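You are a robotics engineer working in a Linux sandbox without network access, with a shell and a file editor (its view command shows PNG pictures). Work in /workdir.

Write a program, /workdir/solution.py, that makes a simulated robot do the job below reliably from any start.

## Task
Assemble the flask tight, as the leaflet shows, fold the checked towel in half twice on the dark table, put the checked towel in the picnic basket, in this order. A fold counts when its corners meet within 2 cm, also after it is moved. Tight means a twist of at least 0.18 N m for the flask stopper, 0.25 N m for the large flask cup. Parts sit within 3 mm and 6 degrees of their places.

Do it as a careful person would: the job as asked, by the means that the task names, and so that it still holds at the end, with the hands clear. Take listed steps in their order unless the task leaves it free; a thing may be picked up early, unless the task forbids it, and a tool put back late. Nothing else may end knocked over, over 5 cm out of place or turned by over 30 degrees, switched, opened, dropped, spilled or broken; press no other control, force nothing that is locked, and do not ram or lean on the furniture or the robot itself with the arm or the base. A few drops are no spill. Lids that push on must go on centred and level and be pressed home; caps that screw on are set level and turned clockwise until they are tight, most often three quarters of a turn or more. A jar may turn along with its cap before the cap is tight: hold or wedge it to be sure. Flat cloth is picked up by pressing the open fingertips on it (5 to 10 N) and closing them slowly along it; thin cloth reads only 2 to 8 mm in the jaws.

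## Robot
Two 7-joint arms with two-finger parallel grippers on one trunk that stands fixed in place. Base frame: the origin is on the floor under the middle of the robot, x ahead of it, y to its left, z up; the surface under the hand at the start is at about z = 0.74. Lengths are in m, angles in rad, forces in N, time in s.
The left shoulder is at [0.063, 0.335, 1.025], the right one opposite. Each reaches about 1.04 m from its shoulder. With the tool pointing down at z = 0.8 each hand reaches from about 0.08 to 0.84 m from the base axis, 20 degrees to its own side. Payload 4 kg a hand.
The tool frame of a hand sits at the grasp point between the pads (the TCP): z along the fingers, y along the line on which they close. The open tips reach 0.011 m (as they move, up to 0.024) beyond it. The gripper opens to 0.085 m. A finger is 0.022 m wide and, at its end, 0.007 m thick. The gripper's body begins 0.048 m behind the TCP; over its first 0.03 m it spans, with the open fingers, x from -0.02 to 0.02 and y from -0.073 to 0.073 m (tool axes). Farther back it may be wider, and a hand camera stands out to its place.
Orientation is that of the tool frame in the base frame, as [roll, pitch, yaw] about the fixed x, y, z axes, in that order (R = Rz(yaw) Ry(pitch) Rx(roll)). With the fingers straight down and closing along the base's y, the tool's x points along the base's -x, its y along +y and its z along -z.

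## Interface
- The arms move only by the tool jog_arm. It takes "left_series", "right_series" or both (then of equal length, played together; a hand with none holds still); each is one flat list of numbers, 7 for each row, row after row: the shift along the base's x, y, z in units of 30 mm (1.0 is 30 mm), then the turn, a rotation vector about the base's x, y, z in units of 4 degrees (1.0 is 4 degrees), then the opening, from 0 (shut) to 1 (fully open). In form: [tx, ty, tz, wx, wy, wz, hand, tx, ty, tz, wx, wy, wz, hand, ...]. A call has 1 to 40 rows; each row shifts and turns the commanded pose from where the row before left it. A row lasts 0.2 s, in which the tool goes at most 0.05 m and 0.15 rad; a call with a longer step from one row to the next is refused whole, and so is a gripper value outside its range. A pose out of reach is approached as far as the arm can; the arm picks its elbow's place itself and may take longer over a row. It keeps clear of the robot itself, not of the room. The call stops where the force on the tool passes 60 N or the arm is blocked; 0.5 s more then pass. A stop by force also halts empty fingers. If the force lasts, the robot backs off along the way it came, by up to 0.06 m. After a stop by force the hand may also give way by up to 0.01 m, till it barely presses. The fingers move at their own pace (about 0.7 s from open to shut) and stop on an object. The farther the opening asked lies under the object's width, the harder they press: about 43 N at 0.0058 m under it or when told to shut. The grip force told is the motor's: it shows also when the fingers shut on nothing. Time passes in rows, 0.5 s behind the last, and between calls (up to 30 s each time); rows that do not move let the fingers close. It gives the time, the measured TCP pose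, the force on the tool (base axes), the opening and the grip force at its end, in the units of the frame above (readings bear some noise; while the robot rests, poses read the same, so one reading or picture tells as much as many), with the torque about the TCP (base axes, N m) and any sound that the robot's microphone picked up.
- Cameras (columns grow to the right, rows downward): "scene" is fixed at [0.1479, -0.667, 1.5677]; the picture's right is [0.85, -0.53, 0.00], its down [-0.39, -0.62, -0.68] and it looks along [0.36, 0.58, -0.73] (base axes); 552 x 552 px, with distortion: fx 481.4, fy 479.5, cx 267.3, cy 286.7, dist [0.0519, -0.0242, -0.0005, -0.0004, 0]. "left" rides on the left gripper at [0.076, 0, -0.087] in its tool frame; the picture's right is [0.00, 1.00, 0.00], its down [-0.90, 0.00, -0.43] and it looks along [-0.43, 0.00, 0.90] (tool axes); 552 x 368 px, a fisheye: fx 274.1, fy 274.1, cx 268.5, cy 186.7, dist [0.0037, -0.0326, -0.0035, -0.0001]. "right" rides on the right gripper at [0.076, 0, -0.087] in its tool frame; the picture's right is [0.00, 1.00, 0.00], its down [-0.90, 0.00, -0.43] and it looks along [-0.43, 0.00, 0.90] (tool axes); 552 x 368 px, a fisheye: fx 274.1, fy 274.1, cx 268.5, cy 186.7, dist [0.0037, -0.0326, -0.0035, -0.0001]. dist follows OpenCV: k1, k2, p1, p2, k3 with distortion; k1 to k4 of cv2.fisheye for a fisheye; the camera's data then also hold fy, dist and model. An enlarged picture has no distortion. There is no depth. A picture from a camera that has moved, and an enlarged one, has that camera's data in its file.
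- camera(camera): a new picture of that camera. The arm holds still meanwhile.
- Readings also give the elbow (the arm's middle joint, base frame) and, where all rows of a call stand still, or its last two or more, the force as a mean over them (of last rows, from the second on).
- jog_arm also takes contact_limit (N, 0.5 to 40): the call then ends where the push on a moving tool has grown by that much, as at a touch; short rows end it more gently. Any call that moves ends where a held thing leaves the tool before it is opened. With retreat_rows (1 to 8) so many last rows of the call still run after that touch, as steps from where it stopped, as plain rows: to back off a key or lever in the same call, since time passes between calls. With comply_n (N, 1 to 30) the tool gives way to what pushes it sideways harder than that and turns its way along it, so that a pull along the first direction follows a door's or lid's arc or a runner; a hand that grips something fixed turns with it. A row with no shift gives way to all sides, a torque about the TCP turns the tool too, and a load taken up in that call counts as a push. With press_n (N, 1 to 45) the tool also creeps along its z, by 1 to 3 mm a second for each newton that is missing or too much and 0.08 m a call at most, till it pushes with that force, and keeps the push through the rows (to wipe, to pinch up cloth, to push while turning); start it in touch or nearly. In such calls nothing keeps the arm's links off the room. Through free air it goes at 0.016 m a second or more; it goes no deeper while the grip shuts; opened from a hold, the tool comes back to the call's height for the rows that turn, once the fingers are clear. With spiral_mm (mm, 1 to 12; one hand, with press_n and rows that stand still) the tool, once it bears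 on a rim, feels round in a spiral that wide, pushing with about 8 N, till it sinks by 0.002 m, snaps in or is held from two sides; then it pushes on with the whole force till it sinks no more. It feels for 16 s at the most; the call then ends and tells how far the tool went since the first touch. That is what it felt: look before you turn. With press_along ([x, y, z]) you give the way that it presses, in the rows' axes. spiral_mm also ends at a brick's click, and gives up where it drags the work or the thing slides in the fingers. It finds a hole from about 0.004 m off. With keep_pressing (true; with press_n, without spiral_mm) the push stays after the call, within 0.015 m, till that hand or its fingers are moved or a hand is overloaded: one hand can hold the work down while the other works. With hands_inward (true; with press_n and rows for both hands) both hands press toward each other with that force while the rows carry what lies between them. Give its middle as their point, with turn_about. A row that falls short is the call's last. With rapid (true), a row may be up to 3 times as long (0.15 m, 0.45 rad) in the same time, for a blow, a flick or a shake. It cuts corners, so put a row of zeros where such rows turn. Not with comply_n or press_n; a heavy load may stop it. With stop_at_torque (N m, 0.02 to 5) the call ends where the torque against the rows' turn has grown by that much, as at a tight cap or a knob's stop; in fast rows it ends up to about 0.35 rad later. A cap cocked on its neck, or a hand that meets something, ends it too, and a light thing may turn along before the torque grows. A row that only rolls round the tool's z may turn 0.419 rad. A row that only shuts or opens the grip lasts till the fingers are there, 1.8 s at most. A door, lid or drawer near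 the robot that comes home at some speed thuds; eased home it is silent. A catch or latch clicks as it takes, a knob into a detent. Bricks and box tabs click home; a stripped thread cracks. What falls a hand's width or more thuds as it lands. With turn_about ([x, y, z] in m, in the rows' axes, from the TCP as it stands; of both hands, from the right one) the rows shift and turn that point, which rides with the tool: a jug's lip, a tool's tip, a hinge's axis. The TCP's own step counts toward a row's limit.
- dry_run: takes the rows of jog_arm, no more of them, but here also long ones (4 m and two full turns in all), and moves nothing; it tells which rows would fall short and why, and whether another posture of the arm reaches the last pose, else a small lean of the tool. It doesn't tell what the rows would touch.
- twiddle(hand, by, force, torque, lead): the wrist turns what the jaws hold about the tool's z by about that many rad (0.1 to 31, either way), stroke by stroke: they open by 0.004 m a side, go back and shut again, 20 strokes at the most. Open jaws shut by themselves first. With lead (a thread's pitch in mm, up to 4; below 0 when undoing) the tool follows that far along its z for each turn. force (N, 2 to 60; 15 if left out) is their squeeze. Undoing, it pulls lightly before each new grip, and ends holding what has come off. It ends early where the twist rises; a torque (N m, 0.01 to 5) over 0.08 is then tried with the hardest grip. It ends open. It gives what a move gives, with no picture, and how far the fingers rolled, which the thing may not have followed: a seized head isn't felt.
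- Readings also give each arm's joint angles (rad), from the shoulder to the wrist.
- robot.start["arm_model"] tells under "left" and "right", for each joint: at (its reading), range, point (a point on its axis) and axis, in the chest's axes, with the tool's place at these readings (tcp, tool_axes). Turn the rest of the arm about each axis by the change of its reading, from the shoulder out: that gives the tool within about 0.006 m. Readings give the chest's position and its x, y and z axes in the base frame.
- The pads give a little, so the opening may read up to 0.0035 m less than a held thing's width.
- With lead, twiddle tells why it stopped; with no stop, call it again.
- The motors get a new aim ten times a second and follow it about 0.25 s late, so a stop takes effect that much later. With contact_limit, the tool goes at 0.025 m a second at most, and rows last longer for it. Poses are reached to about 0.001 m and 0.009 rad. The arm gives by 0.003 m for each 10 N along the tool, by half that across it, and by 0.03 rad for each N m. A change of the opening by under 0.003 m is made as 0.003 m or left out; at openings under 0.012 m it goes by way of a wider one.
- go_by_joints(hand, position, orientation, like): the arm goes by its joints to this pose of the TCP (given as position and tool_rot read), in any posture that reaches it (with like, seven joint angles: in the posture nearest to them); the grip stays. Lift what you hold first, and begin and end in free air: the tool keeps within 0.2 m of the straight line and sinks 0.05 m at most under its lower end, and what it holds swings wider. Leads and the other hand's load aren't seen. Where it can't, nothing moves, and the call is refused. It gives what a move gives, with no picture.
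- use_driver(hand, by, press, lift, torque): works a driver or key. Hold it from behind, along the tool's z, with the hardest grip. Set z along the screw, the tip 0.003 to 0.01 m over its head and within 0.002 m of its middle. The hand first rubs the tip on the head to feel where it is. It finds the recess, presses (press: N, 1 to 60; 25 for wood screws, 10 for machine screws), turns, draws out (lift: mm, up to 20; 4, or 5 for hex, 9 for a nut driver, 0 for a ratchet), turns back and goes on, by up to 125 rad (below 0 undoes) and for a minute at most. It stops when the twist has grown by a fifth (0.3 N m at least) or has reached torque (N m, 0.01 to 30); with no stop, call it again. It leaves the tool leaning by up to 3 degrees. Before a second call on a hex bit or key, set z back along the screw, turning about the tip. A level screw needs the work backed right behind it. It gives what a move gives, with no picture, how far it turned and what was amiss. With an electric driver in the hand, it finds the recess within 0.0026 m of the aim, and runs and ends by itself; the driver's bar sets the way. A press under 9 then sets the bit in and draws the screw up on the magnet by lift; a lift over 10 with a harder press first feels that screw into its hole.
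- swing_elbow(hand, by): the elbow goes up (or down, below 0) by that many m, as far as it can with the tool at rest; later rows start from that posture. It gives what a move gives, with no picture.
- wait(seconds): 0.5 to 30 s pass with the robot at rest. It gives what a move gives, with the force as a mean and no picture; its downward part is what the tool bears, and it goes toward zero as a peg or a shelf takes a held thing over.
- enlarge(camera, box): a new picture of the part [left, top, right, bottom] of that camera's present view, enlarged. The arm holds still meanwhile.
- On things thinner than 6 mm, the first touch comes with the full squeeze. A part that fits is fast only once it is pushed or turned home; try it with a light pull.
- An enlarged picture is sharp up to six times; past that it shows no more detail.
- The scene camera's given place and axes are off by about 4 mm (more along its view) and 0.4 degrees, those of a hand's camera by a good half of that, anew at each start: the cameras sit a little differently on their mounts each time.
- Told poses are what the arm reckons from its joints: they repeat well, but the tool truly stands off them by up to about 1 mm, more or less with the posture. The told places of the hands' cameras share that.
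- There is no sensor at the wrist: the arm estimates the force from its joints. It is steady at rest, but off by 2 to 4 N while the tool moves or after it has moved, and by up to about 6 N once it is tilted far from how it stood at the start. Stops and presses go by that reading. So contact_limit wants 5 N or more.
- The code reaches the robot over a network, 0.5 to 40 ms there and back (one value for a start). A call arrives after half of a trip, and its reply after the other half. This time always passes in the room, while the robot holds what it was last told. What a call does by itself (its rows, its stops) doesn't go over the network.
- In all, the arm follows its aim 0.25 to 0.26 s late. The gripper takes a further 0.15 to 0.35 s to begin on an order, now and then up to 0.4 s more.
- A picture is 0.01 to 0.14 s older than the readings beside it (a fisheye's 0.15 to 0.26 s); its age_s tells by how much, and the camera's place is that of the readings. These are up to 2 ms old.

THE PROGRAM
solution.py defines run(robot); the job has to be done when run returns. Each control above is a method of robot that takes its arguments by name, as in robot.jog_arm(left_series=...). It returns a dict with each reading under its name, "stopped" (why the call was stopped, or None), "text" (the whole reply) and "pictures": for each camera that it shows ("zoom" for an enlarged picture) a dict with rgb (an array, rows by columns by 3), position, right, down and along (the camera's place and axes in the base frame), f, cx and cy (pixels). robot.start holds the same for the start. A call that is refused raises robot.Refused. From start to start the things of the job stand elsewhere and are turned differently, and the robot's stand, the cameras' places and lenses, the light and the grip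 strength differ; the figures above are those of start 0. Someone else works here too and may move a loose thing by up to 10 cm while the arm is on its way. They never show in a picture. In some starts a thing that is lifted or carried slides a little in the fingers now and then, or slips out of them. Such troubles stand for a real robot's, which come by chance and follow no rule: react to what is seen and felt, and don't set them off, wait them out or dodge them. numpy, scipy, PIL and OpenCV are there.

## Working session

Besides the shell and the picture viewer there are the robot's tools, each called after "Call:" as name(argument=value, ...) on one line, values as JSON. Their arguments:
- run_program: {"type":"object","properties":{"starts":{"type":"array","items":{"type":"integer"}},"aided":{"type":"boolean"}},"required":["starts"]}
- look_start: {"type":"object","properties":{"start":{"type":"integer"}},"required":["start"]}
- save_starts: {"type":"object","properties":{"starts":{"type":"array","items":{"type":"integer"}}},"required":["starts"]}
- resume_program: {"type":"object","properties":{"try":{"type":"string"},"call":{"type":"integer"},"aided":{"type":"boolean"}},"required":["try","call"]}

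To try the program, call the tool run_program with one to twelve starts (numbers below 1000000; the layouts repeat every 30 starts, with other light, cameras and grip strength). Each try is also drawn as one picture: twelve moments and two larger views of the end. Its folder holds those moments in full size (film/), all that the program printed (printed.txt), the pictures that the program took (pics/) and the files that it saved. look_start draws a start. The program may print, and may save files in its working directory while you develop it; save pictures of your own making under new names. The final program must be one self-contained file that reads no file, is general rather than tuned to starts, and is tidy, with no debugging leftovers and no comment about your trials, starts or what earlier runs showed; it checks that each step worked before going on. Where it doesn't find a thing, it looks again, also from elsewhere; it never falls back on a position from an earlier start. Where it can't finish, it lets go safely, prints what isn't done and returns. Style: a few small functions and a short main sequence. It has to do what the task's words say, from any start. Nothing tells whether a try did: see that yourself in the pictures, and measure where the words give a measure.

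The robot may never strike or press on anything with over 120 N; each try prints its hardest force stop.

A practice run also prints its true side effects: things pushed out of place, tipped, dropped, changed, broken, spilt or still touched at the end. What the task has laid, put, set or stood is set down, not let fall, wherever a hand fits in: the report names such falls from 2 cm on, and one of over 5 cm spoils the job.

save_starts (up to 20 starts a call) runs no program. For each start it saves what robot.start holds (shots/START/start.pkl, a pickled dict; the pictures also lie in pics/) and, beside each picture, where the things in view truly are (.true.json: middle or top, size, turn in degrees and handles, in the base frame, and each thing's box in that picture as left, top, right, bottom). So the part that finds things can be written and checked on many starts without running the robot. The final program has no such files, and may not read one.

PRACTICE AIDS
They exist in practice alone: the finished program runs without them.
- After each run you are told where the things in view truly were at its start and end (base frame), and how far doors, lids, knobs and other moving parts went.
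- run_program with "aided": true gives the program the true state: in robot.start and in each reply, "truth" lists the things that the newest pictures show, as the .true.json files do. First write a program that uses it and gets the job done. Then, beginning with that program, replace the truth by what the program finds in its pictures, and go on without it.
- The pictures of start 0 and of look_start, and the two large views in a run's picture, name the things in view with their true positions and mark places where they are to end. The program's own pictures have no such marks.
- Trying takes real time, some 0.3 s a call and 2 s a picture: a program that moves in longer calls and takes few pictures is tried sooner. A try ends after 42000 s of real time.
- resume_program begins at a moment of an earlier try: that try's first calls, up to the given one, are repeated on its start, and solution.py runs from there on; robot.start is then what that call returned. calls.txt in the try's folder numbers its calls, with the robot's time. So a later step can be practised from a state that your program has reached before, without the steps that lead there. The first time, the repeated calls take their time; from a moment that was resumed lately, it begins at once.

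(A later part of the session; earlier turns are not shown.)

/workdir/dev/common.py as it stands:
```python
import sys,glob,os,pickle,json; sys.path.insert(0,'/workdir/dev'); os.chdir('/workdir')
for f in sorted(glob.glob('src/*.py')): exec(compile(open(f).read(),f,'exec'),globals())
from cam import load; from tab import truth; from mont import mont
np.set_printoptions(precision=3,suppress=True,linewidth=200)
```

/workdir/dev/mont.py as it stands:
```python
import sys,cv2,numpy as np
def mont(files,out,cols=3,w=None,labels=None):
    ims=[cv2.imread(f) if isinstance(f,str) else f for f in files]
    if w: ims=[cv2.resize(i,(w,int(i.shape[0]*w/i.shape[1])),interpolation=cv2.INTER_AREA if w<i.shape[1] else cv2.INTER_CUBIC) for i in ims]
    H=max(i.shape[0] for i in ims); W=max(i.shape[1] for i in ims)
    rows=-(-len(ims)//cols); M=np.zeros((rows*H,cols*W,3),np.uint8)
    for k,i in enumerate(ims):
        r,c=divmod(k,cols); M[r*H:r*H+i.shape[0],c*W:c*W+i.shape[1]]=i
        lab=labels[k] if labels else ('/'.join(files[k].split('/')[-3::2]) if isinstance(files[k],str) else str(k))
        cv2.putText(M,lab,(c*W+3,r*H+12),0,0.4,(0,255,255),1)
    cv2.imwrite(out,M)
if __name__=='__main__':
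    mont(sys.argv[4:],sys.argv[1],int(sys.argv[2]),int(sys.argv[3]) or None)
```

Call:
run_program(starts=[0,2,9,21,22,29], aided=true)

```text
start 0: the program ran to its end; ended at 61 s after 38 calls; force stops 0; side effects: none; picture: runs/017_start0/film.png
truly, at the start (base frame, m): tea flask middle [0.455, 0.419, 0.821], turned 79.0 degrees; cork sleeve middle [0.827, 0.21, 0.77], turned 154.0 degrees; grip band middle [0.553, 0.471, 0.749], turned -159.0 degrees; shoulder ring middle [0.58, 0.103, 0.745], turned -107.0 degrees; leaf infuser middle [0.772, 0.399, 0.765], turned -30.0 degrees; stopper seal middle [0.671, 0.438, 0.746], turned -28.0 degrees; small flask cup middle [0.574, 0.295, 0.764], turned -39.0 degrees; flask stopper middle [0.437, 0.157, 0.751], turned 141.0 degrees; large flask cup middle [0.476, 0.258, 0.771], turned -36.0 degrees; checked towel middle [0.52, -0.082, 0.762], its own corners [[0.526, -0.019, 0.741], [0.616, -0.112, 0.78], [0.513, -0.101, 0.795], [0.446, 0.011, 0.741]], 22% lying open; dark table top [0.63, 0.46, 0.74], turned -90.0 degrees; picnic basket top [0.552, -0.383, 0.745], turned -97.0 degrees; yellow vented lid middle [0.465, 0.64, 0.75], turned -90.0 degrees; airlock bell middle [0.56, 0.65, 0.755], turned -90.0 degrees; red airlock middle [0.68, 0.593, 0.778], turned -90.0 degrees
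truly, at the end (base frame, m): tea flask middle [0.455, 0.419, 0.821], turned 79.0 degrees; cork sleeve middle [0.827, 0.21, 0.77], turned 154.0 degrees; grip band middle [0.553, 0.471, 0.749], turned -159.0 degrees; shoulder ring middle [0.58, 0.103, 0.745], turned -107.0 degrees; leaf infuser middle [0.772, 0.399, 0.765], turned -30.0 degrees; stopper seal middle [0.671, 0.438, 0.746], turned -28.0 degrees; small flask cup middle [0.574, 0.295, 0.764], turned -39.0 degrees; flask stopper middle [0.437, 0.157, 0.751], turned 141.0 degrees; large flask cup middle [0.476, 0.258, 0.771], turned -36.0 degrees; checked towel middle [0.52, -0.082, 0.762], its own corners [[0.526, -0.019, 0.741], [0.616, -0.112, 0.78], [0.513, -0.101, 0.795], [0.446, 0.011, 0.741]], 22% lying open; dark table top [0.63, 0.46, 0.74], turned -90.0 degrees; picnic basket top [0.552, -0.383, 0.745], turned -97.0 degrees; yellow vented lid middle [0.465, 0.64, 0.75], turned -90.0 degrees; red airlock middle [0.68, 0.593, 0.778], turned -90.0 degrees; picnic basket middle [0.552, -0.383, 0.767], turned -97.0 degrees; airlock bell middle [0.56, 0.65, 0.755], turned -90.0 degrees
FAILED neither hand can take the cork sleeve

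start 2: the program ran to its end; ended at 491 s after 272 calls; force stops 0; side effects: none; picture: runs/017_start2/film.png
truly, at the start (base frame, m): tea flask middle [0.514, 0.281, 0.821], turned 170.0 degrees; cork sleeve middle [0.651, 0.192, 0.77], turned -117.0 degrees; grip band middle [0.392, 0.292, 0.749], turned -10.0 degrees; shoulder ring middle [0.513, 0.378, 0.745], turned 99.0 degrees; leaf infuser middle [0.707, 0.432, 0.765], turned 135.0 degrees; stopper seal middle [0.559, 0.093, 0.746], turned -3.0 degrees; small flask cup middle [0.542, 0.171, 0.764], turned -117.0 degrees; flask stopper middle [0.611, 0.275, 0.751], turned -125.0 degrees; large flask cup middle [0.635, 0.383, 0.771], turned -4.0 degrees; checked towel middle [0.547, -0.132, 0.762], its own corners [[0.534, -0.098, 0.741], [0.655, -0.196, 0.772], [0.568, -0.145, 0.798], [0.458, -0.041, 0.741]], 23% lying open; dark table top [0.58, 0.41, 0.74], turned -90.0 degrees; picnic basket top [0.512, -0.433, 0.745], turned -93.0 degrees; flask leaflet middle [0.757, -0.14, 0.883], turned -89.0 degrees
truly, at the end (base frame, m): tea flask middle [0.51, 0.285, 0.821], turned 156.0 degrees; cork sleeve middle [0.51, 0.286, 0.8], turned -115.0 degrees; grip band middle [0.51, 0.286, 0.839], turned -135.0 degrees; shoulder ring middle [0.51, 0.286, 0.875], turned 26.0 degrees; leaf infuser middle [0.51, 0.285, 0.885], turned 104.0 degrees; stopper seal middle [0.51, 0.285, 0.912], turned 16.0 degrees; small flask cup middle [0.51, 0.285, 0.914], turned -115.0 degrees; flask stopper middle [0.51, 0.285, 0.921], turned -154.0 degrees; large flask cup middle [0.51, 0.285, 0.911], turned 147.0 degrees; checked towel middle [0.547, -0.132, 0.762], its own corners [[0.534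, -0.098, 0.741], [0.655, -0.196, 0.772], [0.568, -0.145, 0.798], [0.458, -0.041, 0.741]], 23% lying open; dark table top [0.58, 0.41, 0.74], turned -90.0 degrees; picnic basket top [0.512, -0.433, 0.745], turned -93.0 degrees; picnic basket middle [0.512, -0.433, 0.767], turned -93.0 degrees; yellow vented lid middle [0.415, 0.59, 0.75], turned -90.0 degrees; airlock bell middle [0.51, 0.6, 0.755], turned -90.0 degrees; red airlock middle [0.63, 0.543, 0.778], turned -90.0 degrees

start 9: the program ran to its end; ended at 33 s after 29 calls; force stops 0; side effects: none; picture: runs/017_start9/film.png
truly, at the start (base frame, m): tea flask middle [0.755, 0.295, 0.821], turned 164.0 degrees; cork sleeve middle [0.644, 0.451, 0.77], turned -117.0 degrees; grip band middle [0.453, 0.292, 0.749], turned -87.0 degrees; shoulder ring middle [0.481, 0.078, 0.745], turned 1.0 degrees; leaf infuser middle [0.556, -0.004, 0.765], turned -19.0 degrees; stopper seal middle [0.473, 0.384, 0.746], turned 42.0 degrees; small flask cup middle [0.574, 0.334, 0.764], turned -129.0 degrees; flask stopper middle [0.544, 0.22, 0.751], turned 132.0 degrees; large flask cup middle [0.597, 0.106, 0.771], turned 83.0 degrees; checked towel middle [0.528, -0.172, 0.763], its own corners [[0.547, -0.108, 0.741], [0.615, -0.27, 0.776], [0.547, -0.176, 0.793], [0.495, -0.063, 0.741]], 25% lying open; dark table top [0.58, 0.41, 0.74], turned -90.0 degrees; picnic basket top [0.564, -0.42, 0.745], turned -90.0 degrees; flask leaflet middle [0.762, -0.076, 0.883], turned -90.0 degrees
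truly, at the end (base frame, m): tea flask middle [0.755, 0.295, 0.821], turned 164.0 degrees; cork sleeve middle [0.644, 0.451, 0.77], turned -117.0 degrees; grip band middle [0.453, 0.292, 0.749], turned -87.0 degrees; shoulder ring middle [0.481, 0.078, 0.745], turned 1.0 degrees; leaf infuser middle [0.556, -0.004, 0.765], turned -19.0 degrees; stopper seal middle [0.473, 0.384, 0.746], turned 42.0 degrees; small flask cup middle [0.574, 0.334, 0.764], turned -129.0 degrees; flask stopper middle [0.544, 0.22, 0.751], turned 132.0 degrees; large flask cup middle [0.597, 0.106, 0.771], turned 83.0 degrees; checked towel middle [0.528, -0.172, 0.763], its own corners [[0.547, -0.108, 0.741], [0.615, -0.27, 0.776], [0.547, -0.176, 0.793], [0.495, -0.063, 0.741]], 25% lying open; dark table top [0.58, 0.41, 0.74], turned -90.0 degrees; picnic basket top [0.564, -0.42, 0.745], turned -90.0 degrees; airlock bell middle [0.51, 0.6, 0.755], turned -90.0 degrees; yellow vented lid middle [0.415, 0.59, 0.75], turned -90.0 degrees; airlock bell middle [0.51, 0.67, 0.755], turned -90.0 degrees; red vented lid middle [0.415, 0.665, 0.75], turned -90.0 degrees
FAILED neither hand can take the tea flask

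start 21: the program ran to its end; ended at 397 s after 283 calls; force stops 0; side effects: none; picture: runs/017_start21/film.png
truly, at the start (base frame, m): tea flask middle [0.706, -0.241, 0.821], turned 68.0 degrees; cork sleeve middle [0.659, -0.045, 0.77], turned 108.0 degrees; grip band middle [0.606, -0.37, 0.749], turned 127.0 degrees; shoulder ring middle [0.545, -0.215, 0.745], turned -152.0 degrees; leaf infuser middle [0.581, 0.064, 0.765], turned -137.0 degrees; stopper seal middle [0.597, -0.137, 0.746], turned -46.0 degrees; small flask cup middle [0.422, 0.036, 0.764], turned -177.0 degrees; flask stopper middle [0.462, -0.341, 0.751], turned 5.0 degrees; large flask cup middle [0.491, -0.037, 0.771], turned 13.0 degrees; checked towel middle [0.465, -0.547, 0.763], its own corners [[0.482, -0.486, 0.741], [0.564, -0.601, 0.792], [0.47, -0.572, 0.803], [0.427, -0.438, 0.741]], 25% lying open; dark table top [0.58, 0.01, 0.74], turned -90.0 degrees; picnic basket top [0.528, -0.856, 0.745], turned -90.0 degrees; flask leaflet middle [0.759, -0.511, 0.883], turned -90.0 degrees; red airlock middle [0.63, 0.143, 0.778], turned -90.0 degrees
truly, at the end (base frame, m): tea flask middle [0.491, -0.41, 0.821], turned -18.0 degrees; cork sleeve middle [0.491, -0.41, 0.8], turned 70.0 degrees; leaf infuser middle [0.492, -0.41, 0.885], turned -179.0 degrees; stopper seal middle [0.492, -0.41, 0.912], turned -74.0 degrees; small flask cup middle [0.422, 0.036, 0.764], turned -177.0 degrees; flask stopper middle [0.462, -0.341, 0.751], turned 5.0 degrees; large flask cup middle [0.491, -0.037, 0.771], turned 13.0 degrees; checked towel middle [0.465, -0.547, 0.763], its own corners [[0.482, -0.486, 0.741], [0.564, -0.601, 0.792], [0.47, -0.572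, 0.803], [0.427, -0.438, 0.741]], 25% lying open; dark table top [0.58, 0.01, 0.74], turned -90.0 degrees; picnic basket top [0.528, -0.856, 0.745], turned -90.0 degrees; blue airlock middle [0.624, 0.206, 0.778], turned -102.0 degrees; drying block middle [0.624, 0.206, 0.753], turned -103.0 degrees; red airlock middle [0.611, 0.144, 0.778], turned -104.0 degrees; yellow airlock middle [0.637, 0.267, 0.778], turned -99.0 degrees; airlock bell middle [0.51, 0.2, 0.755], turned -90.0 degrees; airlock bell middle [0.51, 0.27, 0.755], turned -90.0 degrees
the shoulder ring slid in the fingers; trying again
the shoulder ring slid in the fingers; trying again
the fingers missed the flask stopper; trying again
the fingers missed the flask stopper; trying again
the fingers missed the flask stopper; trying again
the fingers missed the flask stopper; trying again
the fingers missed the flask stopper; trying again
FAILED mount kept going wrong

start 22: the program ran to its end; ended at 581 s after 337 calls; force stops 0; side effects: none; picture: runs/017_start22/film.png
truly, at the start (base frame, m): tea flask middle [0.511, 0.04, 0.821], turned 51.0 degrees; cork sleeve middle [0.673, 0.335, 0.77], turned 95.0 degrees; grip band middle [0.848, 0.136, 0.749], turned 159.0 degrees; shoulder ring middle [0.672, 0.21, 0.745], turned 57.0 degrees; leaf infuser middle [0.518, 0.306, 0.765], turned -73.0 degrees; stopper seal middle [0.467, 0.226, 0.746], turned -147.0 degrees; small flask cup middle [0.776, 0.05, 0.764], turned -139.0 degrees; flask stopper middle [0.558, 0.214, 0.751], turned -28.0 degrees; large flask cup middle [0.675, 0.041, 0.771], turned -152.0 degrees; checked towel middle [0.601, -0.244, 0.762], its own corners [[0.595, -0.181, 0.741], [0.718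, -0.317, 0.741], [0.614, -0.255, 0.797], [0.53, -0.156, 0.741]], 25% lying open; dark table top [0.68, 0.31, 0.74], turned -90.0 degrees; picnic basket top [0.592, -0.452, 0.745], turned -95.0 degrees; picnic basket middle [0.592, -0.452, 0.767], turned -95.0 degrees
truly, at the end (base frame, m): tea flask middle [0.589, 0.419, 0.821], turned 80.0 degrees; cork sleeve middle [0.589, 0.419, 0.8], turned 109.0 degrees; grip band middle [0.589, 0.419, 0.839], turned -151.0 degrees; shoulder ring middle [0.588, 0.419, 0.875], turned 32.0 degrees; leaf infuser middle [0.588, 0.419, 0.885], turned -68.0 degrees; stopper seal middle [0.588, 0.419, 0.912], turned -151.0 degrees; flask stopper middle [0.589, 0.419, 0.921], turned -19.0 degrees; large flask cup middle [0.589, 0.419, 0.911], turned 9.0 degrees; checked towel middle [0.601, -0.244, 0.762], its own corners [[0.595, -0.181, 0.741], [0.718, -0.317, 0.741], [0.614, -0.255, 0.797], [0.53, -0.156, 0.741]], 25% lying open; dark table top [0.68, 0.31, 0.74], turned -90.0 degrees; picnic basket top [0.592, -0.452, 0.745], turned -95.0 degrees; yellow vented lid middle [0.515, 0.49, 0.75], turned -90.0 degrees; red vented lid middle [0.515, 0.565, 0.75], turned -90.0 degrees; picnic basket middle [0.592, -0.452, 0.767], turned -95.0 degrees; airlock bell middle [0.61, 0.5, 0.755], turned -90.0 degrees; blue vented lid middle [0.515, 0.64, 0.75], turned -90.0 degrees
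the left arm was stopped on its way; trying again
the large flask cup slid in the fingers; trying again

start 29: the program ran to its end; ended at 344 s after 237 calls; force stops 0; side effects: none; picture: runs/017_start29/film.png
truly, at the start (base frame, m): tea flask middle [0.539, -0.053, 0.821], turned -166.0 degrees; cork sleeve middle [0.582, 0.069, 0.77], turned -106.0 degrees; grip band middle [0.282, 0.222, 0.749], turned 81.0 degrees; shoulder ring middle [0.572, 0.21, 0.745], turned -8.0 degrees; leaf infuser middle [0.48, 0.101, 0.765], turned 62.0 degrees; stopper seal middle [0.489, -0.178, 0.746], turned 41.0 degrees; small flask cup middle [0.339, -0.15, 0.764], turned 10.0 degrees; flask stopper middle [0.653, 0.144, 0.751], turned -77.0 degrees; large flask cup middle [0.403, 0.09, 0.771], turned 106.0 degrees; checked towel middle [0.39, -0.349, 0.763], its own corners [[0.41, -0.282, 0.741], [0.461, -0.457, 0.741], [0.375, -0.369, 0.815], [0.358, -0.236, 0.741]], 26% lying open; dark table top [0.48, 0.21, 0.74], turned -90.0 degrees; picnic basket top [0.426, -0.602, 0.745], turned -90.0 degrees; flask leaflet middle [0.664, -0.315, 0.883], turned -90.0 degrees; picnic basket middle [0.426, -0.602, 0.767], turned -90.0 degrees
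truly, at the end (base frame, m): tea flask middle [0.473, 0.282, 0.821], turned -72.0 degrees; cork sleeve middle [0.473, 0.282, 0.8], turned -87.0 degrees; grip band middle [0.473, 0.281, 0.839], turned 140.0 degrees; shoulder ring middle [0.473, 0.282, 0.875], turned 3.0 degrees; leaf infuser middle [0.632, 0.194, 0.756], turned 102.0 degrees; stopper seal middle [0.489, -0.178, 0.746], turned 41.0 degrees; small flask cup middle [0.339, -0.15, 0.764], turned 10.0 degrees; flask stopper middle [0.653, 0.144, 0.751], turned -77.0 degrees; large flask cup middle [0.403, 0.09, 0.771], turned 106.0 degrees; checked towel middle [0.39, -0.349, 0.763], its own corners [[0.41, -0.282, 0.741], [0.461, -0.457, 0.741], [0.375, -0.369, 0.815], [0.358, -0.236, 0.741]], 26% lying open; dark table top [0.48, 0.21, 0.74], turned -90.0 degrees; picnic basket top [0.426, -0.602, 0.745], turned -90.0 degrees; blue airlock middle [0.53, 0.405, 0.778], turned -89.0 degrees; drying block middle [0.53, 0.405, 0.753], turned -90.0 degrees; yellow airlock middle [0.53, 0.467, 0.778], turned -90.0 degrees; red airlock middle [0.53, 0.343, 0.778], turned -90.0 degrees
the fingers missed the grip band; trying again
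the grip band got out of reach; trying again
the left arm was stopped on its way; trying again
the fingers missed the leaf infuser; trying again
the fingers missed the leaf infuser; trying again
the fingers missed the leaf infuser; trying again
the fingers missed the leaf infuser; trying again
FAILED mount kept going wrong
```

```bash
cd /workdir; grep -v "^  *> [0-9.]* times" runs/017_start2/log.txt | cut -c1-190 | grep -A40 "picked flask stopper" | grep -v "stopped in row"; echo; grep -B6 -A7 MISHAP runs/017_start22/log.txt | cut -c1-230 | head -50
```

```text
  picked flask stopper l t 236.7 [0.6116 0.2757 0.7731] [-0.  0.  0.] F [1.4, 1.9, -1.8] T [-0.16, 0.22, -0.07] op 0.0345 16.2
in hand [-0.0001 -0.0002  0.    ] 0.7036 0.0345
measure tea flask 0.179 [0.0008 0.0008] c 1.7854 u 0.1507 [-0.4995  0.6957  0.2002]
in hand [-0.0005 -0.0009  0.    ] 0.5929 0.0345
  down l t 249.0 [0.5039 0.2785 0.949 ] [-0.12 -0.    0.  ] F [1.1, 1.1, 1.2] T [-0.1, 0.19, 0.01] op 0.0345 16.7
over seat -0.0019
  press l t 250.3 [0.5043 0.2785 0.949 ] [-0.12 -0.    0.  ] F [-0.8, 1.2, 10.1] T [-0.12, 0.32, -0.02] op 0.0345 16.2
  holding r t 265.0 [0.5043 0.2797 0.8321] [ 0.96  1.37 -0.02] F [-4.0, -5.9, 14.7] T [-0.25, 0.22, -0.13] op 0.0603 27.9
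  twiddle l t 325.1 [0.5056 0.2811 0.945 ] [-2.4 -0.   0. ] F [0.8, 0.5, -0.7] T [0.0, 0.07, -0.08] op 0.0516 0.1
      > fingers rolled: 12.601
      > strokes: 6
      > stopped: the twist at the wrist rose to the torque asked for
sank 0.004 {'centre': [0.506, 0.281, 0.921], 'yaw': -141.0, 'tilt': 0, 'foot_top_z': [0.91, 0.933]}
  firm l t 333.0 [0.5054 0.2816 0.9453] [ 0.35  0.   -0.  ] F [-0.4, 0.8, -0.4] T [0.15, -0.08, -0.26] op 0.0348 27.9
mounted flask stopper [-0.059  0.408 -0.237  1.602  0.105  1.141 -0.562]
measure small flask cup 0.048 [-0.0017 -0.0012] c 1.8357 u 0.1396 [ 0.7291 -0.2746  0.2298]
  picked small flask cup l t 361.0 [0.5429 0.1728 0.7905] [-0.3  0.   0. ] F [0.9, 1.1, -1.6] T [-0.18, 0.19, -0.07] op 0.0435 16.5
in hand [ 0.0021 -0.0005 -0.    ] 0.3918 0.0435
measure tea flask 0.193 [0.0012 0.002 ] c 2.2917 u 0.1928 [-0.5516 -0.2886  0.2816]
in hand [ 0.0022 -0.0006 -0.    ] 1.0636 0.0435
  down l t 374.7 [0.507  0.2825 0.9392] [-0.1 -0.  -0. ] F [-0.4, 1.2, 2.5] T [-0.17, 0.08, 0.13] op 0.0435 16.2
over seat -0.0004
  press l t 376.0 [0.5072 0.2824 0.9392] [-0.1  0.  -0. ] F [-1.6, 1.5, 9.7] T [-0.16, 0.17, 0.12] op 0.0435 16.3
mounted small flask cup [-0.134  0.424 -0.346  1.59   0.154  1.155 -0.14 ]
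measure large flask cup 0.062 [-0.0017 -0.0016] c 0.4394 u 0.2645 [-0.121  -0.6599  0.0635]
  picked large flask cup l t 389.0 [0.6347 0.3834 0.8005] [0.15 0.   0.  ] F [1.3, 1.6, -0.5] T [-0.17, 0.14, -0.08] op 0.0537 16.4
in hand [ 0.0009 -0.0006 -0.    ] 0.371 0.0537
measure tea flask 0.198 [0.0007 0.0015] c 1.482 u 0.17 [ 0.6063 -0.2798  0.235 ]
in hand [ 0.0013 -0.0007 -0.    ] 0.6071 0.0537
  down l t 403.4 [0.5072 0.2834 0.9455] [-0.1  -0.    0.01] F [1.6, 2.1, 2.0] T [-0.2, 0.3, 0.09] op 0.0537 16.4
over seat -0.0024
  press l t 404.8 [0.5076 0.2832 0.9454] [-0.1   0.    0.01] F [-0.2, 2.4, 11.1] T [-0.2, 0.38, 0.1] op 0.0537 16.4
  holding r t 418.8 [0.5072 0.2834 0.8319] [ 0.97  1.37 -0.03] F [-5.2, -7.1, 14.9] T [-0.14, 0.28, -0.14] op 0.06 28.0
  twiddle l t 463.6 [0.5094 0.2848 0.9422] [-2.47 -0.01 -0.  ] F [1.3, 1.5, -0.5] T [-0.23, 0.28, -0.04] op 0.0672 0.0
      > fingers rolled: 9.46
      > strokes: 5
      > stopped: the twist at the wrist rose to the torque asked for

over seat 0.0004
  press l t 155.5 [0.5792 0.4139 0.8567] [0.16 0.   0.  ] F [-2.3, -1.4, 10.6] T [0.02, 0.31, -0.11] op 0.0612 23.0
mounted grip band [-0.202  0.604 -0.073  1.382  0.049  1.157 -0.037]
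measure shoulder ring 0.01 [-0.0023  0.0005] c 1.0513 u 0.373 [ 0.0078  0.2865 -0.3967]
  picked shoulder ring l t 170.8 [0.6723 0.2104 0.7611] [-0.15  0.    0.  ] F [1.1, -0.9, 0.3] T [0.07, 0.35, -0.13] op 0.0566 25.2
in hand [ 0.0004 -0.0001  0.    ] 1.4169 0.0566
MISHAP the left arm was stopped on its way
  mishap l t 173.8 [0.6663 0.2178 1.0025] [-0.14  0.01 -0.  ] F [0.9, 0.2, 0.7] T [0.17, 0.44, -0.11] op 0.0502 0.1
      > heard: thud
      > stopped in row 7 (left hand): the held thing left the tool; the commanded pose is now the measured one
  mishap r t 173.8 [ 0.4207 -0.4785  1.1206] [0.  0.1 0. ] F [-1.4, 1.3, 0.7] T [-0.32, -0.25, -0.02] op 0.0851 0.1
      > heard: thud
      > stopped in row 7 (left hand): the held thing left the tool; the commanded pose is now the measured one
measure shoulder ring 0.01 [ 0.0098 -0.0073] c 1.0751 u 0.3567 [ 0.0631  0.2712 -0.3375]
--
mounted small flask cup [-0.017  0.588  0.253  1.293 -0.14   1.279  0.11 ]
measure large flask cup 0.062 [ 0.0001 -0.0015] c 0.503 u 0.2477 [-0.1835 -0.6439  0.0439]
  picked large flask cup l t 444.7 [0.6754 0.0408 0.8005] [0.3 0.  0. ] F [0.0, -2.5, 2.0] T [0.51, 0.16, -0.07] op 0.0532 22.7
in hand [-0.0012  0.0001 -0.    ] 0.2754 0.0532
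measure tea flask 0.198 [0.0015 0.0003] c 1.7195 u 0.1376 [ 0.7109 -0.2793  0.2281]
in hand [ 0.0078 -0.0004 -0.    ] 0.1635 0.0532
MISHAP the large flask cup slid in the fingers
  mishap l t 454.8 [0.5855 0.4158 1.0034] [0.16 0.   0.  ] F [1.2, -0.8, 1.2] T [0.16, 0.5, -0.1] op 0.0532 22.6
      > 2.68 times; it has an f, cx and cy of its own
  mishap r t 454.8 [ 0.4201 -0.4781  1.1198] [0.  0.1 0. ] F [-0.5, 0.5, 0.8] T [-0.11, -0.02, 0.01] op 0.0851 0.0
      > 2.68 times; it has an f, cx and cy of its own
measure large flask cup 0.062 [0.0015 0.0001] c 0.281 u 0.2517 [-0.0815 -0.6153  0.0783]
  picked large flask cup l t 476.5 [0.5505 0.3096 0.8023] [-1.05  0.    0.  ] F [1.1, -0.7, -0.2] T [0.17, 0.32, -0.18] op 0.0532 22.9
in hand [ 0.0003 -0.0006  0.    ] 0.4785 0.0532
```

```bash
cd /workdir && head -3 runs/017_start29/log.txt | cut -c1-600; grep -B4 -A4 MISHAP runs/017_start29/log.txt | cut -c1-210 | grep -v "mishap r"| head -44; echo; head -2 runs/017_start21/log.txt | cut -c1-600;  grep -B3 -A1 MISHAP runs/017_start21/log.txt | cut -c1-200 | head -24; grep -h "leant\|hardest" runs/017*/log.txt | head
```

```text
{'tea flask': array([ 0.54 , -0.052]), 'cork sleeve': array([0.584, 0.068]), 'grip band': array([0.286, 0.22 ]), 'shoulder ring': array([0.576, 0.21 ]), 'leaf infuser': array([0.482, 0.1  ]), 'stopper seal': array([ 0.488, -0.178]), 'flask stopper': array([0.656, 0.144]), 'small flask cup': array([ 0.34, -0.15]), 'large flask cup': array([0.406, 0.09 ])}
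builder left
measure tea flask 0.162 [-0.001  -0.0028] c 1.5913 u 0.1344 [ 0.6095 -0.3013  0.263 ]
measure grip band 0.018 [-0.004   0.0014] c 1.1919 u 0.2441 [ 0.6114 -0.1133 -0.7369]
  picked grip band l t 125.6 [0.2845 0.2252 0.7655] [-2.1  0.2  0. ] F [0.6, -0.5, 0.3] T [-0.02, 0.15, 0.01] op 0.0612 30.3
measure grip band 0.018 [ 0.0002 -0.0001] c 1.1914 u 0.3248 [ 0.3563 -0.0747 -0.9167]
  picked grip band l t 146.0 [0.3704 0.22   0.7664] [-0.6  0.   0. ] F [0.0, 0.6, -0.8] T [-0.27, 0.15, 0.06] op 0.054 0.1
MISHAP the fingers missed the grip band
  mishap l t 146.0 [0.3704 0.22   0.7664] [-0.6  0.   0. ] F [0.0, 0.6, -0.8] T [-0.27, 0.15, 0.06] op 0.054 0.1
measure grip band 0.018 [-0.0088 -0.0052] c 0.0158 u 0.7981 [-0.1238 -0.0457  0.0642]
measure grip band 0.018 [-0.0045  0.0021] c 1.1182 u 0.3943 [ 0.3701 -0.0603 -0.9817]
MISHAP the grip band got out of reach
  mishap l t 162.2 [0.2448 0.2068 0.8584] [0.75 0.   0.  ] F [-0.2, -0.7, -1.0] T [-0.03, -0.08, 0.06] op 0.0772 0.0
      > 3.18 times; it has an f, cx and cy of its own
      > 3.18 times; it has an f, cx and cy of its own
--
mounted shoulder ring [-2.246 -0.759 -1.731  1.749 -0.771  1.332  0.799]
measure leaf infuser 0.05 [-0.0016  0.0012] c 1.3407 u 0.162 [ 0.5149 -0.2929  0.2524]
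  picked leaf infuser l t 264.6 [0.4803 0.1014 0.8037] [-0.3  0.   0. ] F [0.5, -1.4, 0.6] T [0.11, 0.17, -0.01] op 0.0345 29.7
in hand [-0.0019  0.0008 -0.    ] 2.7936 0.0345
MISHAP the left arm was stopped on its way
  mishap l t 267.4 [0.462  0.1426 0.9983] [-0.27  0.   -0.01] F [0.6, -1.3, -0.2] T [0.28, 0.13, 0.08] op 0.024 0.0
      > heard: thud
      > stopped in row 7 (left hand): the held thing left the tool; the commanded pose is now the measured one
--
measure leaf infuser 0.05 [-0.0059  0.0075] c 0.0156 u 0.6287 [-0.1601 -0.0654  0.0773]
measure leaf infuser 0.05 [ 0.009  -0.0018] c 0.0597 u 0.7277 [-0.2204 -0.0443  0.056 ]
measure leaf infuser 0.05 [-0.0038 -0.0046] c 0.3025 u 0.3762 [-0.0553 -0.3604  0.4435]
  picked leaf infuser l t 296.1 [0.5298 0.4055 0.8079] [1.35 0.   0.  ] F [0.7, -1.5, -0.2] T [0.17, 0.23, 0.08] op 0.0293 16.8
MISHAP the fingers missed the leaf infuser
  mishap l t 296.1 [0.5298 0.4055 0.8079] [1.35 0.   0.  ] F [0.7, -1.5, -0.2] T [0.17, 0.23, 0.08] op 0.0293 16.8
measure leaf infuser 0.05 [ 0.     -0.0004] c 0.3158 u 0.3396 [-0.0246 -0.3698  0.4418]
  picked leaf infuser l t 311.6 [0.5292 0.4061 0.8081] [1.35 0.   0.  ] F [0.7, -1.5, -0.5] T [0.1, 0.12, -0.04] op 0.0293 16.7
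MISHAP the fingers missed the leaf infuser
  mishap l t 311.6 [0.5292 0.4061 0.8081] [1.35 0.   0.  ] F [0.7, -1.5, -0.5] T [0.1, 0.12, -0.04] op 0.0293 16.7
measure leaf infuser 0.05 [ 0.0004 -0.0007] c 0.3148 u 0.3478 [-0.0502 -0.3724  0.4407]
  picked leaf infuser l t 325.7 [0.5295 0.4062 0.8087] [1.35 0.   0.  ] F [-0.7, -1.0, 0.1] T [0.0, 0.01, 0.07] op 0.0293 17.2
MISHAP the fingers missed the leaf infuser
  mishap l t 325.7 [0.5295 0.4062 0.8087] [1.35 0.   0.  ] F [-0.7, -1.0, 0.1] T [0.0, 0.01, 0.07] op 0.0293 17.2
measure leaf infuser 0.05 [ 0.0002 -0.0009] c 0.3092 u 0.3295 [-0.0029 -0.3682  0.44  ]
  picked leaf infuser l t 341.8 [0.5296 0.4056 0.8083] [1.35 0.   0.  ] F [-0.6, -1.0, 0.0] T [0.0, -0.01, 0.07] op 0.0293 17.1
MISHAP the fingers missed the leaf infuser
  mishap l t 341.8 [0.5296 0.4056 0.8083] [1.35 0.   0.  ] F [-0.6, -1.0, 0.0] T [0.0, -0.01, 0.07] op 0.0293 17.1
FAILED mount kept going wrong
  end l t 343.6 [0.5292 0.4056 0.8238] [1.35 0.   0.  ] F [0.1, -0.8, -0.6] T [0.02, 0.02, -0.02] op 0.0505 0.0

{'tea flask': array([ 0.706, -0.24 ]), 'cork sleeve': array([ 0.664, -0.044]), 'grip band': array([ 0.606, -0.37 ]), 'shoulder ring': array([ 0.548, -0.214]), 'leaf infuser': array([0.586, 0.064]), 'stopper seal': array([ 0.598, -0.136]), 'flask stopper': array([0.636, 0.206]), 'small flask cup': array([0.428, 0.036]), 'large flask cup': array([ 0.496, -0.036])}
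builder right
in hand [-0.0037  0.0017 -0.    ] 0.7251 0.0559
measure tea flask 0.162 [ 0.0014 -0.0014] c 1.8964 u 0.1474 [ 0.534  -0.268   0.2511]
in hand [-0.0069  0.0002  0.    ] 0.837 0.0559
MISHAP the shoulder ring slid in the fingers
  mishap r t 168.3 [ 0.4905 -0.4106  0.9238] [-0.18  0.    0.  ] F [-0.5, 0.2, 1.8] T [0.07, 0.31, -0.11] op 0.0559 38.9
--
in hand [-0.0021  0.0023  0.    ] 0.684 0.0559
measure tea flask 0.162 [ 0.0017 -0.0011] c 1.9351 u 0.1382 [ 0.5622 -0.2675  0.2514]
in hand [-0.0055  0.0011  0.    ] 0.8929 0.0559
MISHAP the shoulder ring slid in the fingers
  mishap r t 203.7 [ 0.4907 -0.4103  0.9274] [-0.18  0.    0.  ] F [-0.6, 1.3, 1.2] T [-0.19, -0.03, -0.02] op 0.0559 39.6
--
mounted stopper seal [-0.326  0.412 -0.197  1.66   0.089  1.084 -0.079]
measure flask stopper 0.023 [-0.0073 -0.0032] c 0.6617 u 0.4673 [-0.3663 -0.0602  0.2905]
  picked flask stopper r t 316.6 [0.625  0.1954 0.7735] [1.35 0.35 0.  ] F [-1.2, -1.9, 3.9] T [-0.2, -0.08, -0.2] op 0.0441 40.2
MISHAP the fingers missed the flask stopper
  mishap r t 316.6 [0.625  0.1954 0.7735] [1.35 0.35 0.  ] F [-1.2, -1.9, 3.9] T [-0.2, -0.08, -0.2] op 0.0441 40.2
--
measure flask stopper 0.023 [0.007  0.0103] c 0.1732 u 0.2958 [-0.1077 -0.3187  0.4023]
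measure flask stopper 0.023 [-0.0058 -0.0049] c 0.6741 u 0.4835 [-0.3157 -0.0675  0.3039]
  picked flask stopper r t 341.2 [0.6227 0.1959 0.7741] [1.35 0.35 0.  ] F [-2.1, -0.2, -0.5] T [0.1, -0.29, 0.0] op 0.0441 39.6
MISHAP the fingers missed the flask stopper
  mishap r t 341.2 [0.6227 0.1959 0.7741] [1.35 0.35 0.  ] F [-2.1, -0.2, -0.5] T [0.1, -0.29, 0.0] op 0.0441 39.6
--
```

```bash
cd /workdir && grep "in hand" runs/017_start21/log.txt | tr '\n' ';' | cut -c1-900; echo; grep "in hand" runs/017_start22/log.txt | tr '\n' ';' | cut -c1-1100; echo; python3 - <<'E'
import sys,glob,json; sys.path.insert(0,'dev')
from mont import mont
def pics(run,t0,t1):
    calls=[l.split() for l in open(f'runs/{run}/calls.txt')]
    F=sorted(glob.glob(f'runs/{run}/pics/*_zoom.png'))
    ts=[float(c[1]) for c in calls if c[-1]=='enlarge']
    return [f for f,t in zip(F,ts) if t0<=t<=t1]
A=pics('017_start21',150,170)[-3:]; B=pics('017_start22',444,455)
print(A,B); mont(A+B,'pics/m.png',3,400)
E
```

```text
in hand [-0.003   0.0017 -0.    ] 0.9991 0.0608;in hand [-0.0039  0.0012  0.    ] 0.9896 0.0604;in hand [-0.0033  0.0002  0.    ] 0.9296 0.06;in hand [-0.0041  0.0009 -0.    ] 1.0537 0.06;in hand [-0.0037  0.0017 -0.    ] 0.7251 0.0559;in hand [-0.0069  0.0002  0.    ] 0.837 0.0559;in hand [-0.0021  0.0023  0.    ] 0.684 0.0559;in hand [-0.0055  0.0011  0.    ] 0.8929 0.0559;in hand [-0.0048  0.0006 -0.    ] 0.6488 0.0559;in hand [-0.0043  0.001  -0.    ] 0.9205 0.0559;in hand [-0.004   0.0014  0.    ] 2.3234 0.0346;in hand [-0.0033  0.0018  0.    ] 2.2875 0.0346;in hand [-0.0032  0.0014 -0.    ] 1.5061 0.035;in hand [-0.0031  0.0016  0.    ] 1.7992 0.035;

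in hand [0.0007 0.0001 0.    ] 1.2082 0.0608;in hand [ 0.0007  0.0002 -0.    ] 1.7016 0.0604;in hand [ 0.0009 -0.      0.    ] 1.9585 0.0612;in hand [ 0.0009  0.0001 -0.    ] 1.5989 0.0612;in hand [ 0.0004 -0.0001  0.    ] 1.4169 0.0566;in hand [-0.     -0.0001 -0.    ] 1.4137 0.0559;in hand [-0.0004 -0.0002 -0.    ] 1.038 0.0559;in hand [-0.0003 -0.0001 -0.    ] 2.3346 0.035;in hand [-0.0003 -0.0002 -0.    ] 3.1292 0.035;in hand [ 0.0008 -0.0004  0.    ] 1.2386 0.0346;in hand [ 0.0009 -0.0002  0.    ] 1.3569 0.0346;in hand [-0.     -0.0004  0.    ] 0.5588 0.0346;in hand [-0.0002 -0.0004  0.    ] 0.4876 0.0346;in hand [ 0.0007 -0.0002 -0.    ] 0.4163 0.0437;in hand [ 0.0009 -0.     -0.    ] 0.9285 0.0437;in hand [-0.0012  0.0001 -0.    ] 0.2754 0.0532;in hand [ 0.0078 -0.0004 -0.    ] 0.1635 0.0532;in hand [ 0.0003 -0.0006  0.    ] 0.4785 0.0532;in hand [-0.0001  0.0001 -0.    ] 0.3152 0.0532;

['runs/017_start21/pics/120_zoom.png', 'runs/017_start21/pics/123_zoom.png', 'runs/017_start21/pics/127_zoom.png'] ['runs/017_start22/pics/316_zoom.png', 'runs/017_start22/pics/318_zoom.png', 'runs/017_start22/pics/323_zoom.png']
```

View /workdir/pics/m.png

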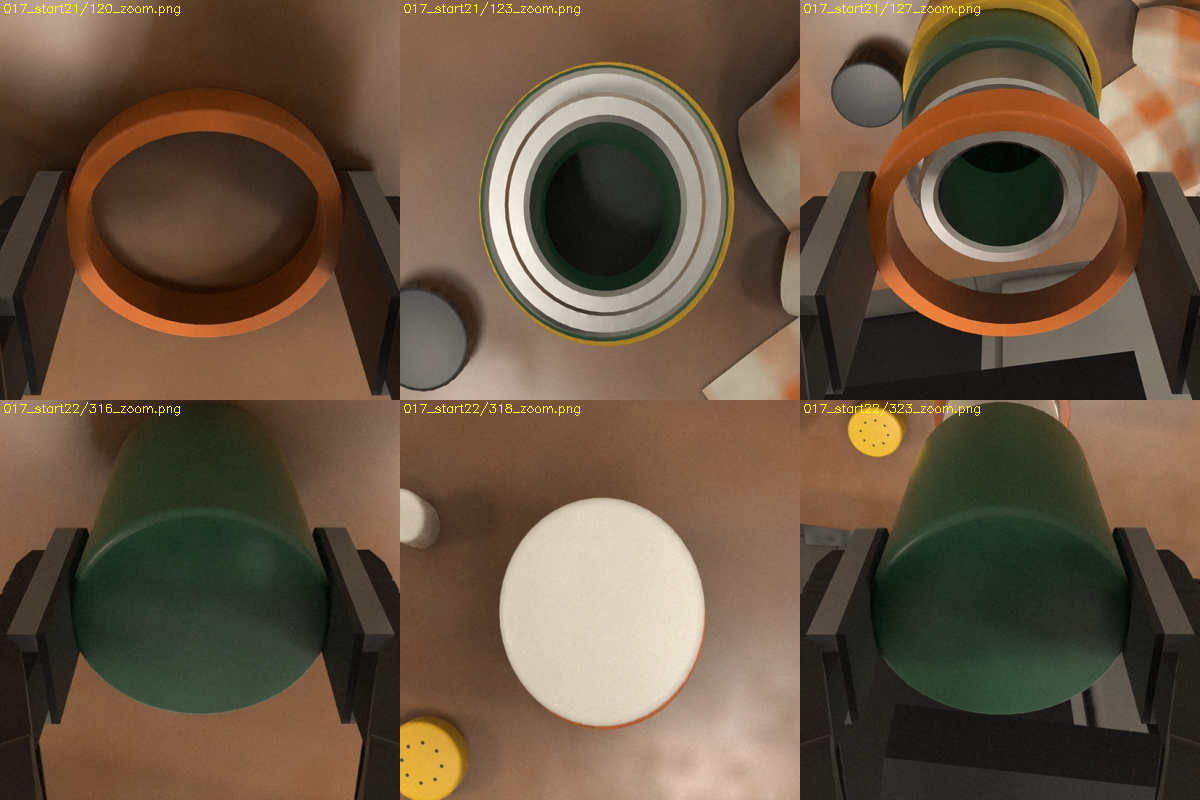

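```bash
cd /workdir && python3 dev/t8.py 'runs/017_*'
```

```text
0 left [0.458 0.422] True 0.112 116 [[0.445 0.415]] [0.127] ['cork sleeve', 'leaf infuser'] move [0.3 0.  0. ]
2 left [0.516 0.284] True 0.098 91 [[0.505 0.28 ]] [0.102] [] move [-0.15  0.    0.  ]
21 right [ 0.706 -0.24 ] False 0.15 22 [[ 0.49 -0.41]] [0.123] ['flask stopper'] move [1.35 0.   0.  ]
22 left [0.514 0.04 ] False 0.162 53 [[0.58  0.415]] [0.124] ['grip band', 'small flask cup'] move [-0.6  0.   0. ]
29 left [ 0.54  -0.052] False 0.128 52 [[0.475 0.28 ]] [0.123] ['grip band'] move [1.35 0.   0.  ]
9 left [0.682 0.014] False 0.125 67 [[0.655 0.28 ]] [0.097] [] move None
```

View /workdir/pics/maps.png

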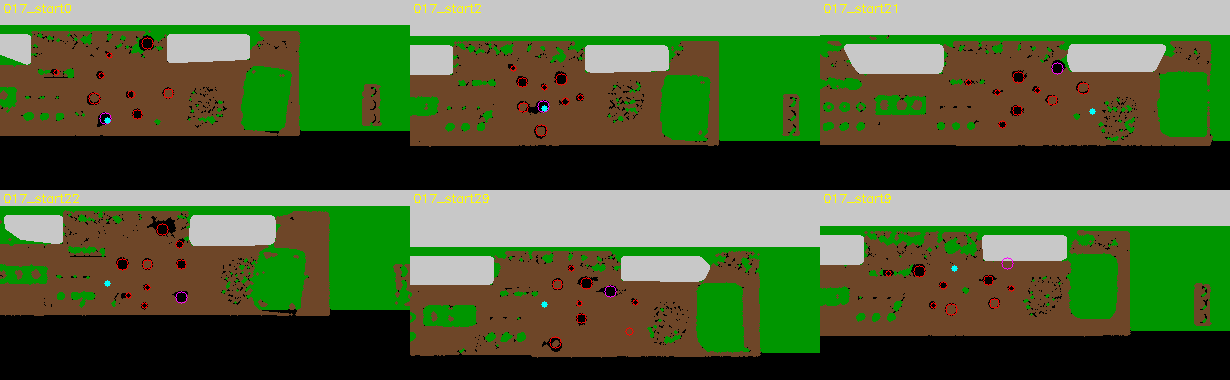

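```bash
cd /workdir
ls runs/00[4-7]_start0/pics runs/002_start1/pics | grep -v json | tr '\n' ' '; for r in 004 005 006 007; do echo; echo $r; head -c 600 runs/${r}_start0/printed.txt; done
```

```text
runs/002_start1/pics: 000_left.png 000_right.png 000_scene.png  runs/004_start0/pics: 000_left.png 000_right.png 000_scene.png 001_zoom.png 002_zoom.png 003_zoom.png 004_zoom.png  runs/005_start0/pics: 000_left.png 000_right.png 000_scene.png 002_right.png 003_zoom.png 004_zoom.png 006_right.png 007_zoom.png 009_right.png 010_zoom.png 013_right.png 014_zoom.png 020_left.png 021_zoom.png 026_left.png 027_zoom.png 032_left.png 033_zoom.png 038_left.png 039_zoom.png 044_left.png 045_zoom.png 049_left.png 050_zoom.png 055_left.png 056_zoom.png 061_left.png 062_zoom.png 067_left.png 068_zoom.png  runs/006_start0/pics: 000_left.png 000_right.png 000_scene.png 005_left.png 006_zoom.png 008_left.png 009_zoom.png  runs/007_start0/pics: 000_left.png 000_right.png 000_scene.png 002_right.png 004_right.png 007_right.png 009_scene.png 011_scene.png 013_scene.png 015_right.png 018_left.png 
004

005
clock: 1.9
left_position: [0.4342, 0.4413, 1.1157]
left_tool_rot: [3.141, 0.003, 3.142]
left_ft_force: [0.2, 0.3, -0.5]
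left_ft_torque: [-0.1, -0.04, 0.08]
left_opening: 0.0851
left_finger_force: 0.0
left_joint angles: [0.534, 0.264, 1.108, 1.461, -0.237, 1.559, -2.578]
left_elbow: [0.1637, 0.2791, 1.429]
right_position: [0.58, -0.0594, 1.0201]
right_tool_rot: [-3.135, 0.749, -3.138]
right_ft_force: [-1.3, 0.0, 2.2]
right_ft_torque: [-0.24, 0.06, 0.0]
right_opening: 0.0851
right_finger_force: 0.1
right_joint angles: [0.958, 0.367, 0.323, 1.796, 0.747, 0.513, 1.88]
right_elbow: [0.1519, -0.209,
006
[{'name': 'tea flask', 'centre': [0.455, 0.419, 0.821], 'size': [0.06, 0.06, 0.162], 'yaw': 79.0, 'tilt': 0, 'foot_top_z': [0.74, 0.902]}, {'name': 'cork sleeve', 'centre': [0.827, 0.21, 0.77], 'size': [0.061, 0.061, 0.06], 'yaw': 154.0, 'tilt': 0, 'foot_top_z': [0.74, 0.8]}, {'name': 'grip band', 'centre': [0.553, 0.471, 0.749], 'size': [0.061, 0.061, 0.018], 'yaw': -159.0, 'tilt': 0, 'foot_top_z': [0.74, 0.758]}, {'name': 'shoulder ring', 'centre': [0.58, 0.103, 0.745], 'size': [0.057, 0.057, 0.01], 'yaw': -107.0, 'tilt': 0, 'foot_top_z': [0.74, 0.75]}, {'name': 'leaf infuser', 'centre': [0.
007
 right t 8.4 p [ 0.4982 -0.1157  0.785 ] rpy [-3.137  0.005  3.139] F [-2.2, -1.4, 0.5] T [0.08, -0.38, 0.09] open 0.0036 9.9
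  towel [[0.526, -0.019, 0.741], [0.604, -0.101, 0.78], [0.52, -0.119, 0.796], [0.443, 0.011, 0.741]] 0.21 0.796
 right t 9.8 p [ 0.4996 -0.0995  0.9001] rpy [ 3.14   0.    -3.133] F [-0.8, 0.4, -1.6] T [-0.04, -0.1, 0.0] open 0.0036 8.7
  towel [[0.526, -0.02, 0.741], [0.607, -0.1, 0.776], [0.521, -0.105, 0.911], [0.428, 0.002, 0.741]] 0.18 0.911
  towel [[0.526, -0.02, 0.741], [0.607, -0.1, 0.776], [0.521, -0.105, 0.911], [0.428, 0.002, 0.741]] 0.18 0.911
 right t 11.
```

```bash
cd /workdir && python3 dev/mont.py pics/m.png 3 480 runs/005_start0/pics/003_zoom.png runs/005_start0/pics/004_zoom.png runs/007_start0/pics/002_right.png runs/007_start0/pics/013_scene.png runs/007_start0/pics/018_left.png runs/007_start0/pics/015_right.png; cut -c1-200 runs/007_start0/printed.txt | tail -12
```

```text
  towel [[0.526, -0.02, 0.741], [0.607, -0.1, 0.776], [0.521, -0.105, 0.911], [0.428, 0.002, 0.741]] 0.18 0.911
  towel [[0.526, -0.02, 0.741], [0.607, -0.1, 0.776], [0.521, -0.105, 0.911], [0.428, 0.002, 0.741]] 0.18 0.911
 right t 11.5 p [ 0.5002 -0.1011  1.0502] rpy [ 3.14  -0.002 -3.141] F [-2.3, 0.6, -0.5] T [-0.08, -0.35, -0.17] open 0.0036 9.1
  towel [[0.527, -0.054, 0.741], [0.536, -0.141, 0.754], [0.523, -0.106, 1.061], [0.478, -0.066, 0.821]] 0.09 1.061
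  towel [[0.527, -0.054, 0.741], [0.536, -0.141, 0.754], [0.523, -0.106, 1.061], [0.478, -0.066, 0.821]] 0.09 1.061
 right t 13.7 p [ 0.4988 -0.1009  1.2314] rpy [3.128 0.023 3.133] F [-2.4, 0.5, -2.0] T [-0.24, -0.22, -0.05] open 0.0036 9.5
  towel [[0.524, -0.051, 0.9], [0.543, -0.142, 0.937], [0.522, -0.106, 1.243], [0.482, -0.069, 1.002]] 0.1 1.243
  towel [[0.524, -0.051, 0.9], [0.543, -0.142, 0.937], [0.522, -0.106, 1.243], [0.482, -0.069, 1.002]] 0.1 1.243
  towel [[0.526, -0.052, 0.9], [0.544, -0.144, 0.937], [0.522, -0.106, 1.242], [0.483, -0.069, 1.001]] 0.1 1.242
  towel [[0.526, -0.052, 0.9], [0.544, -0.144, 0.937], [0.522, -0.106, 1.242], [0.483, -0.069, 1.001]] 0.1 1.242
 left t 19.6 p [0.5    0.2009 0.9997] rpy [3.129 1.304 1.557] F [-0.9, 0.4, 2.7] T [0.05, -0.04, 0.51] open 0.0851 0.0
  towel [[0.527, -0.052, 0.9], [0.544, -0.144, 0.937], [0.523, -0.106, 1.242], [0.483, -0.068, 1.001]] 0.1 1.242
```

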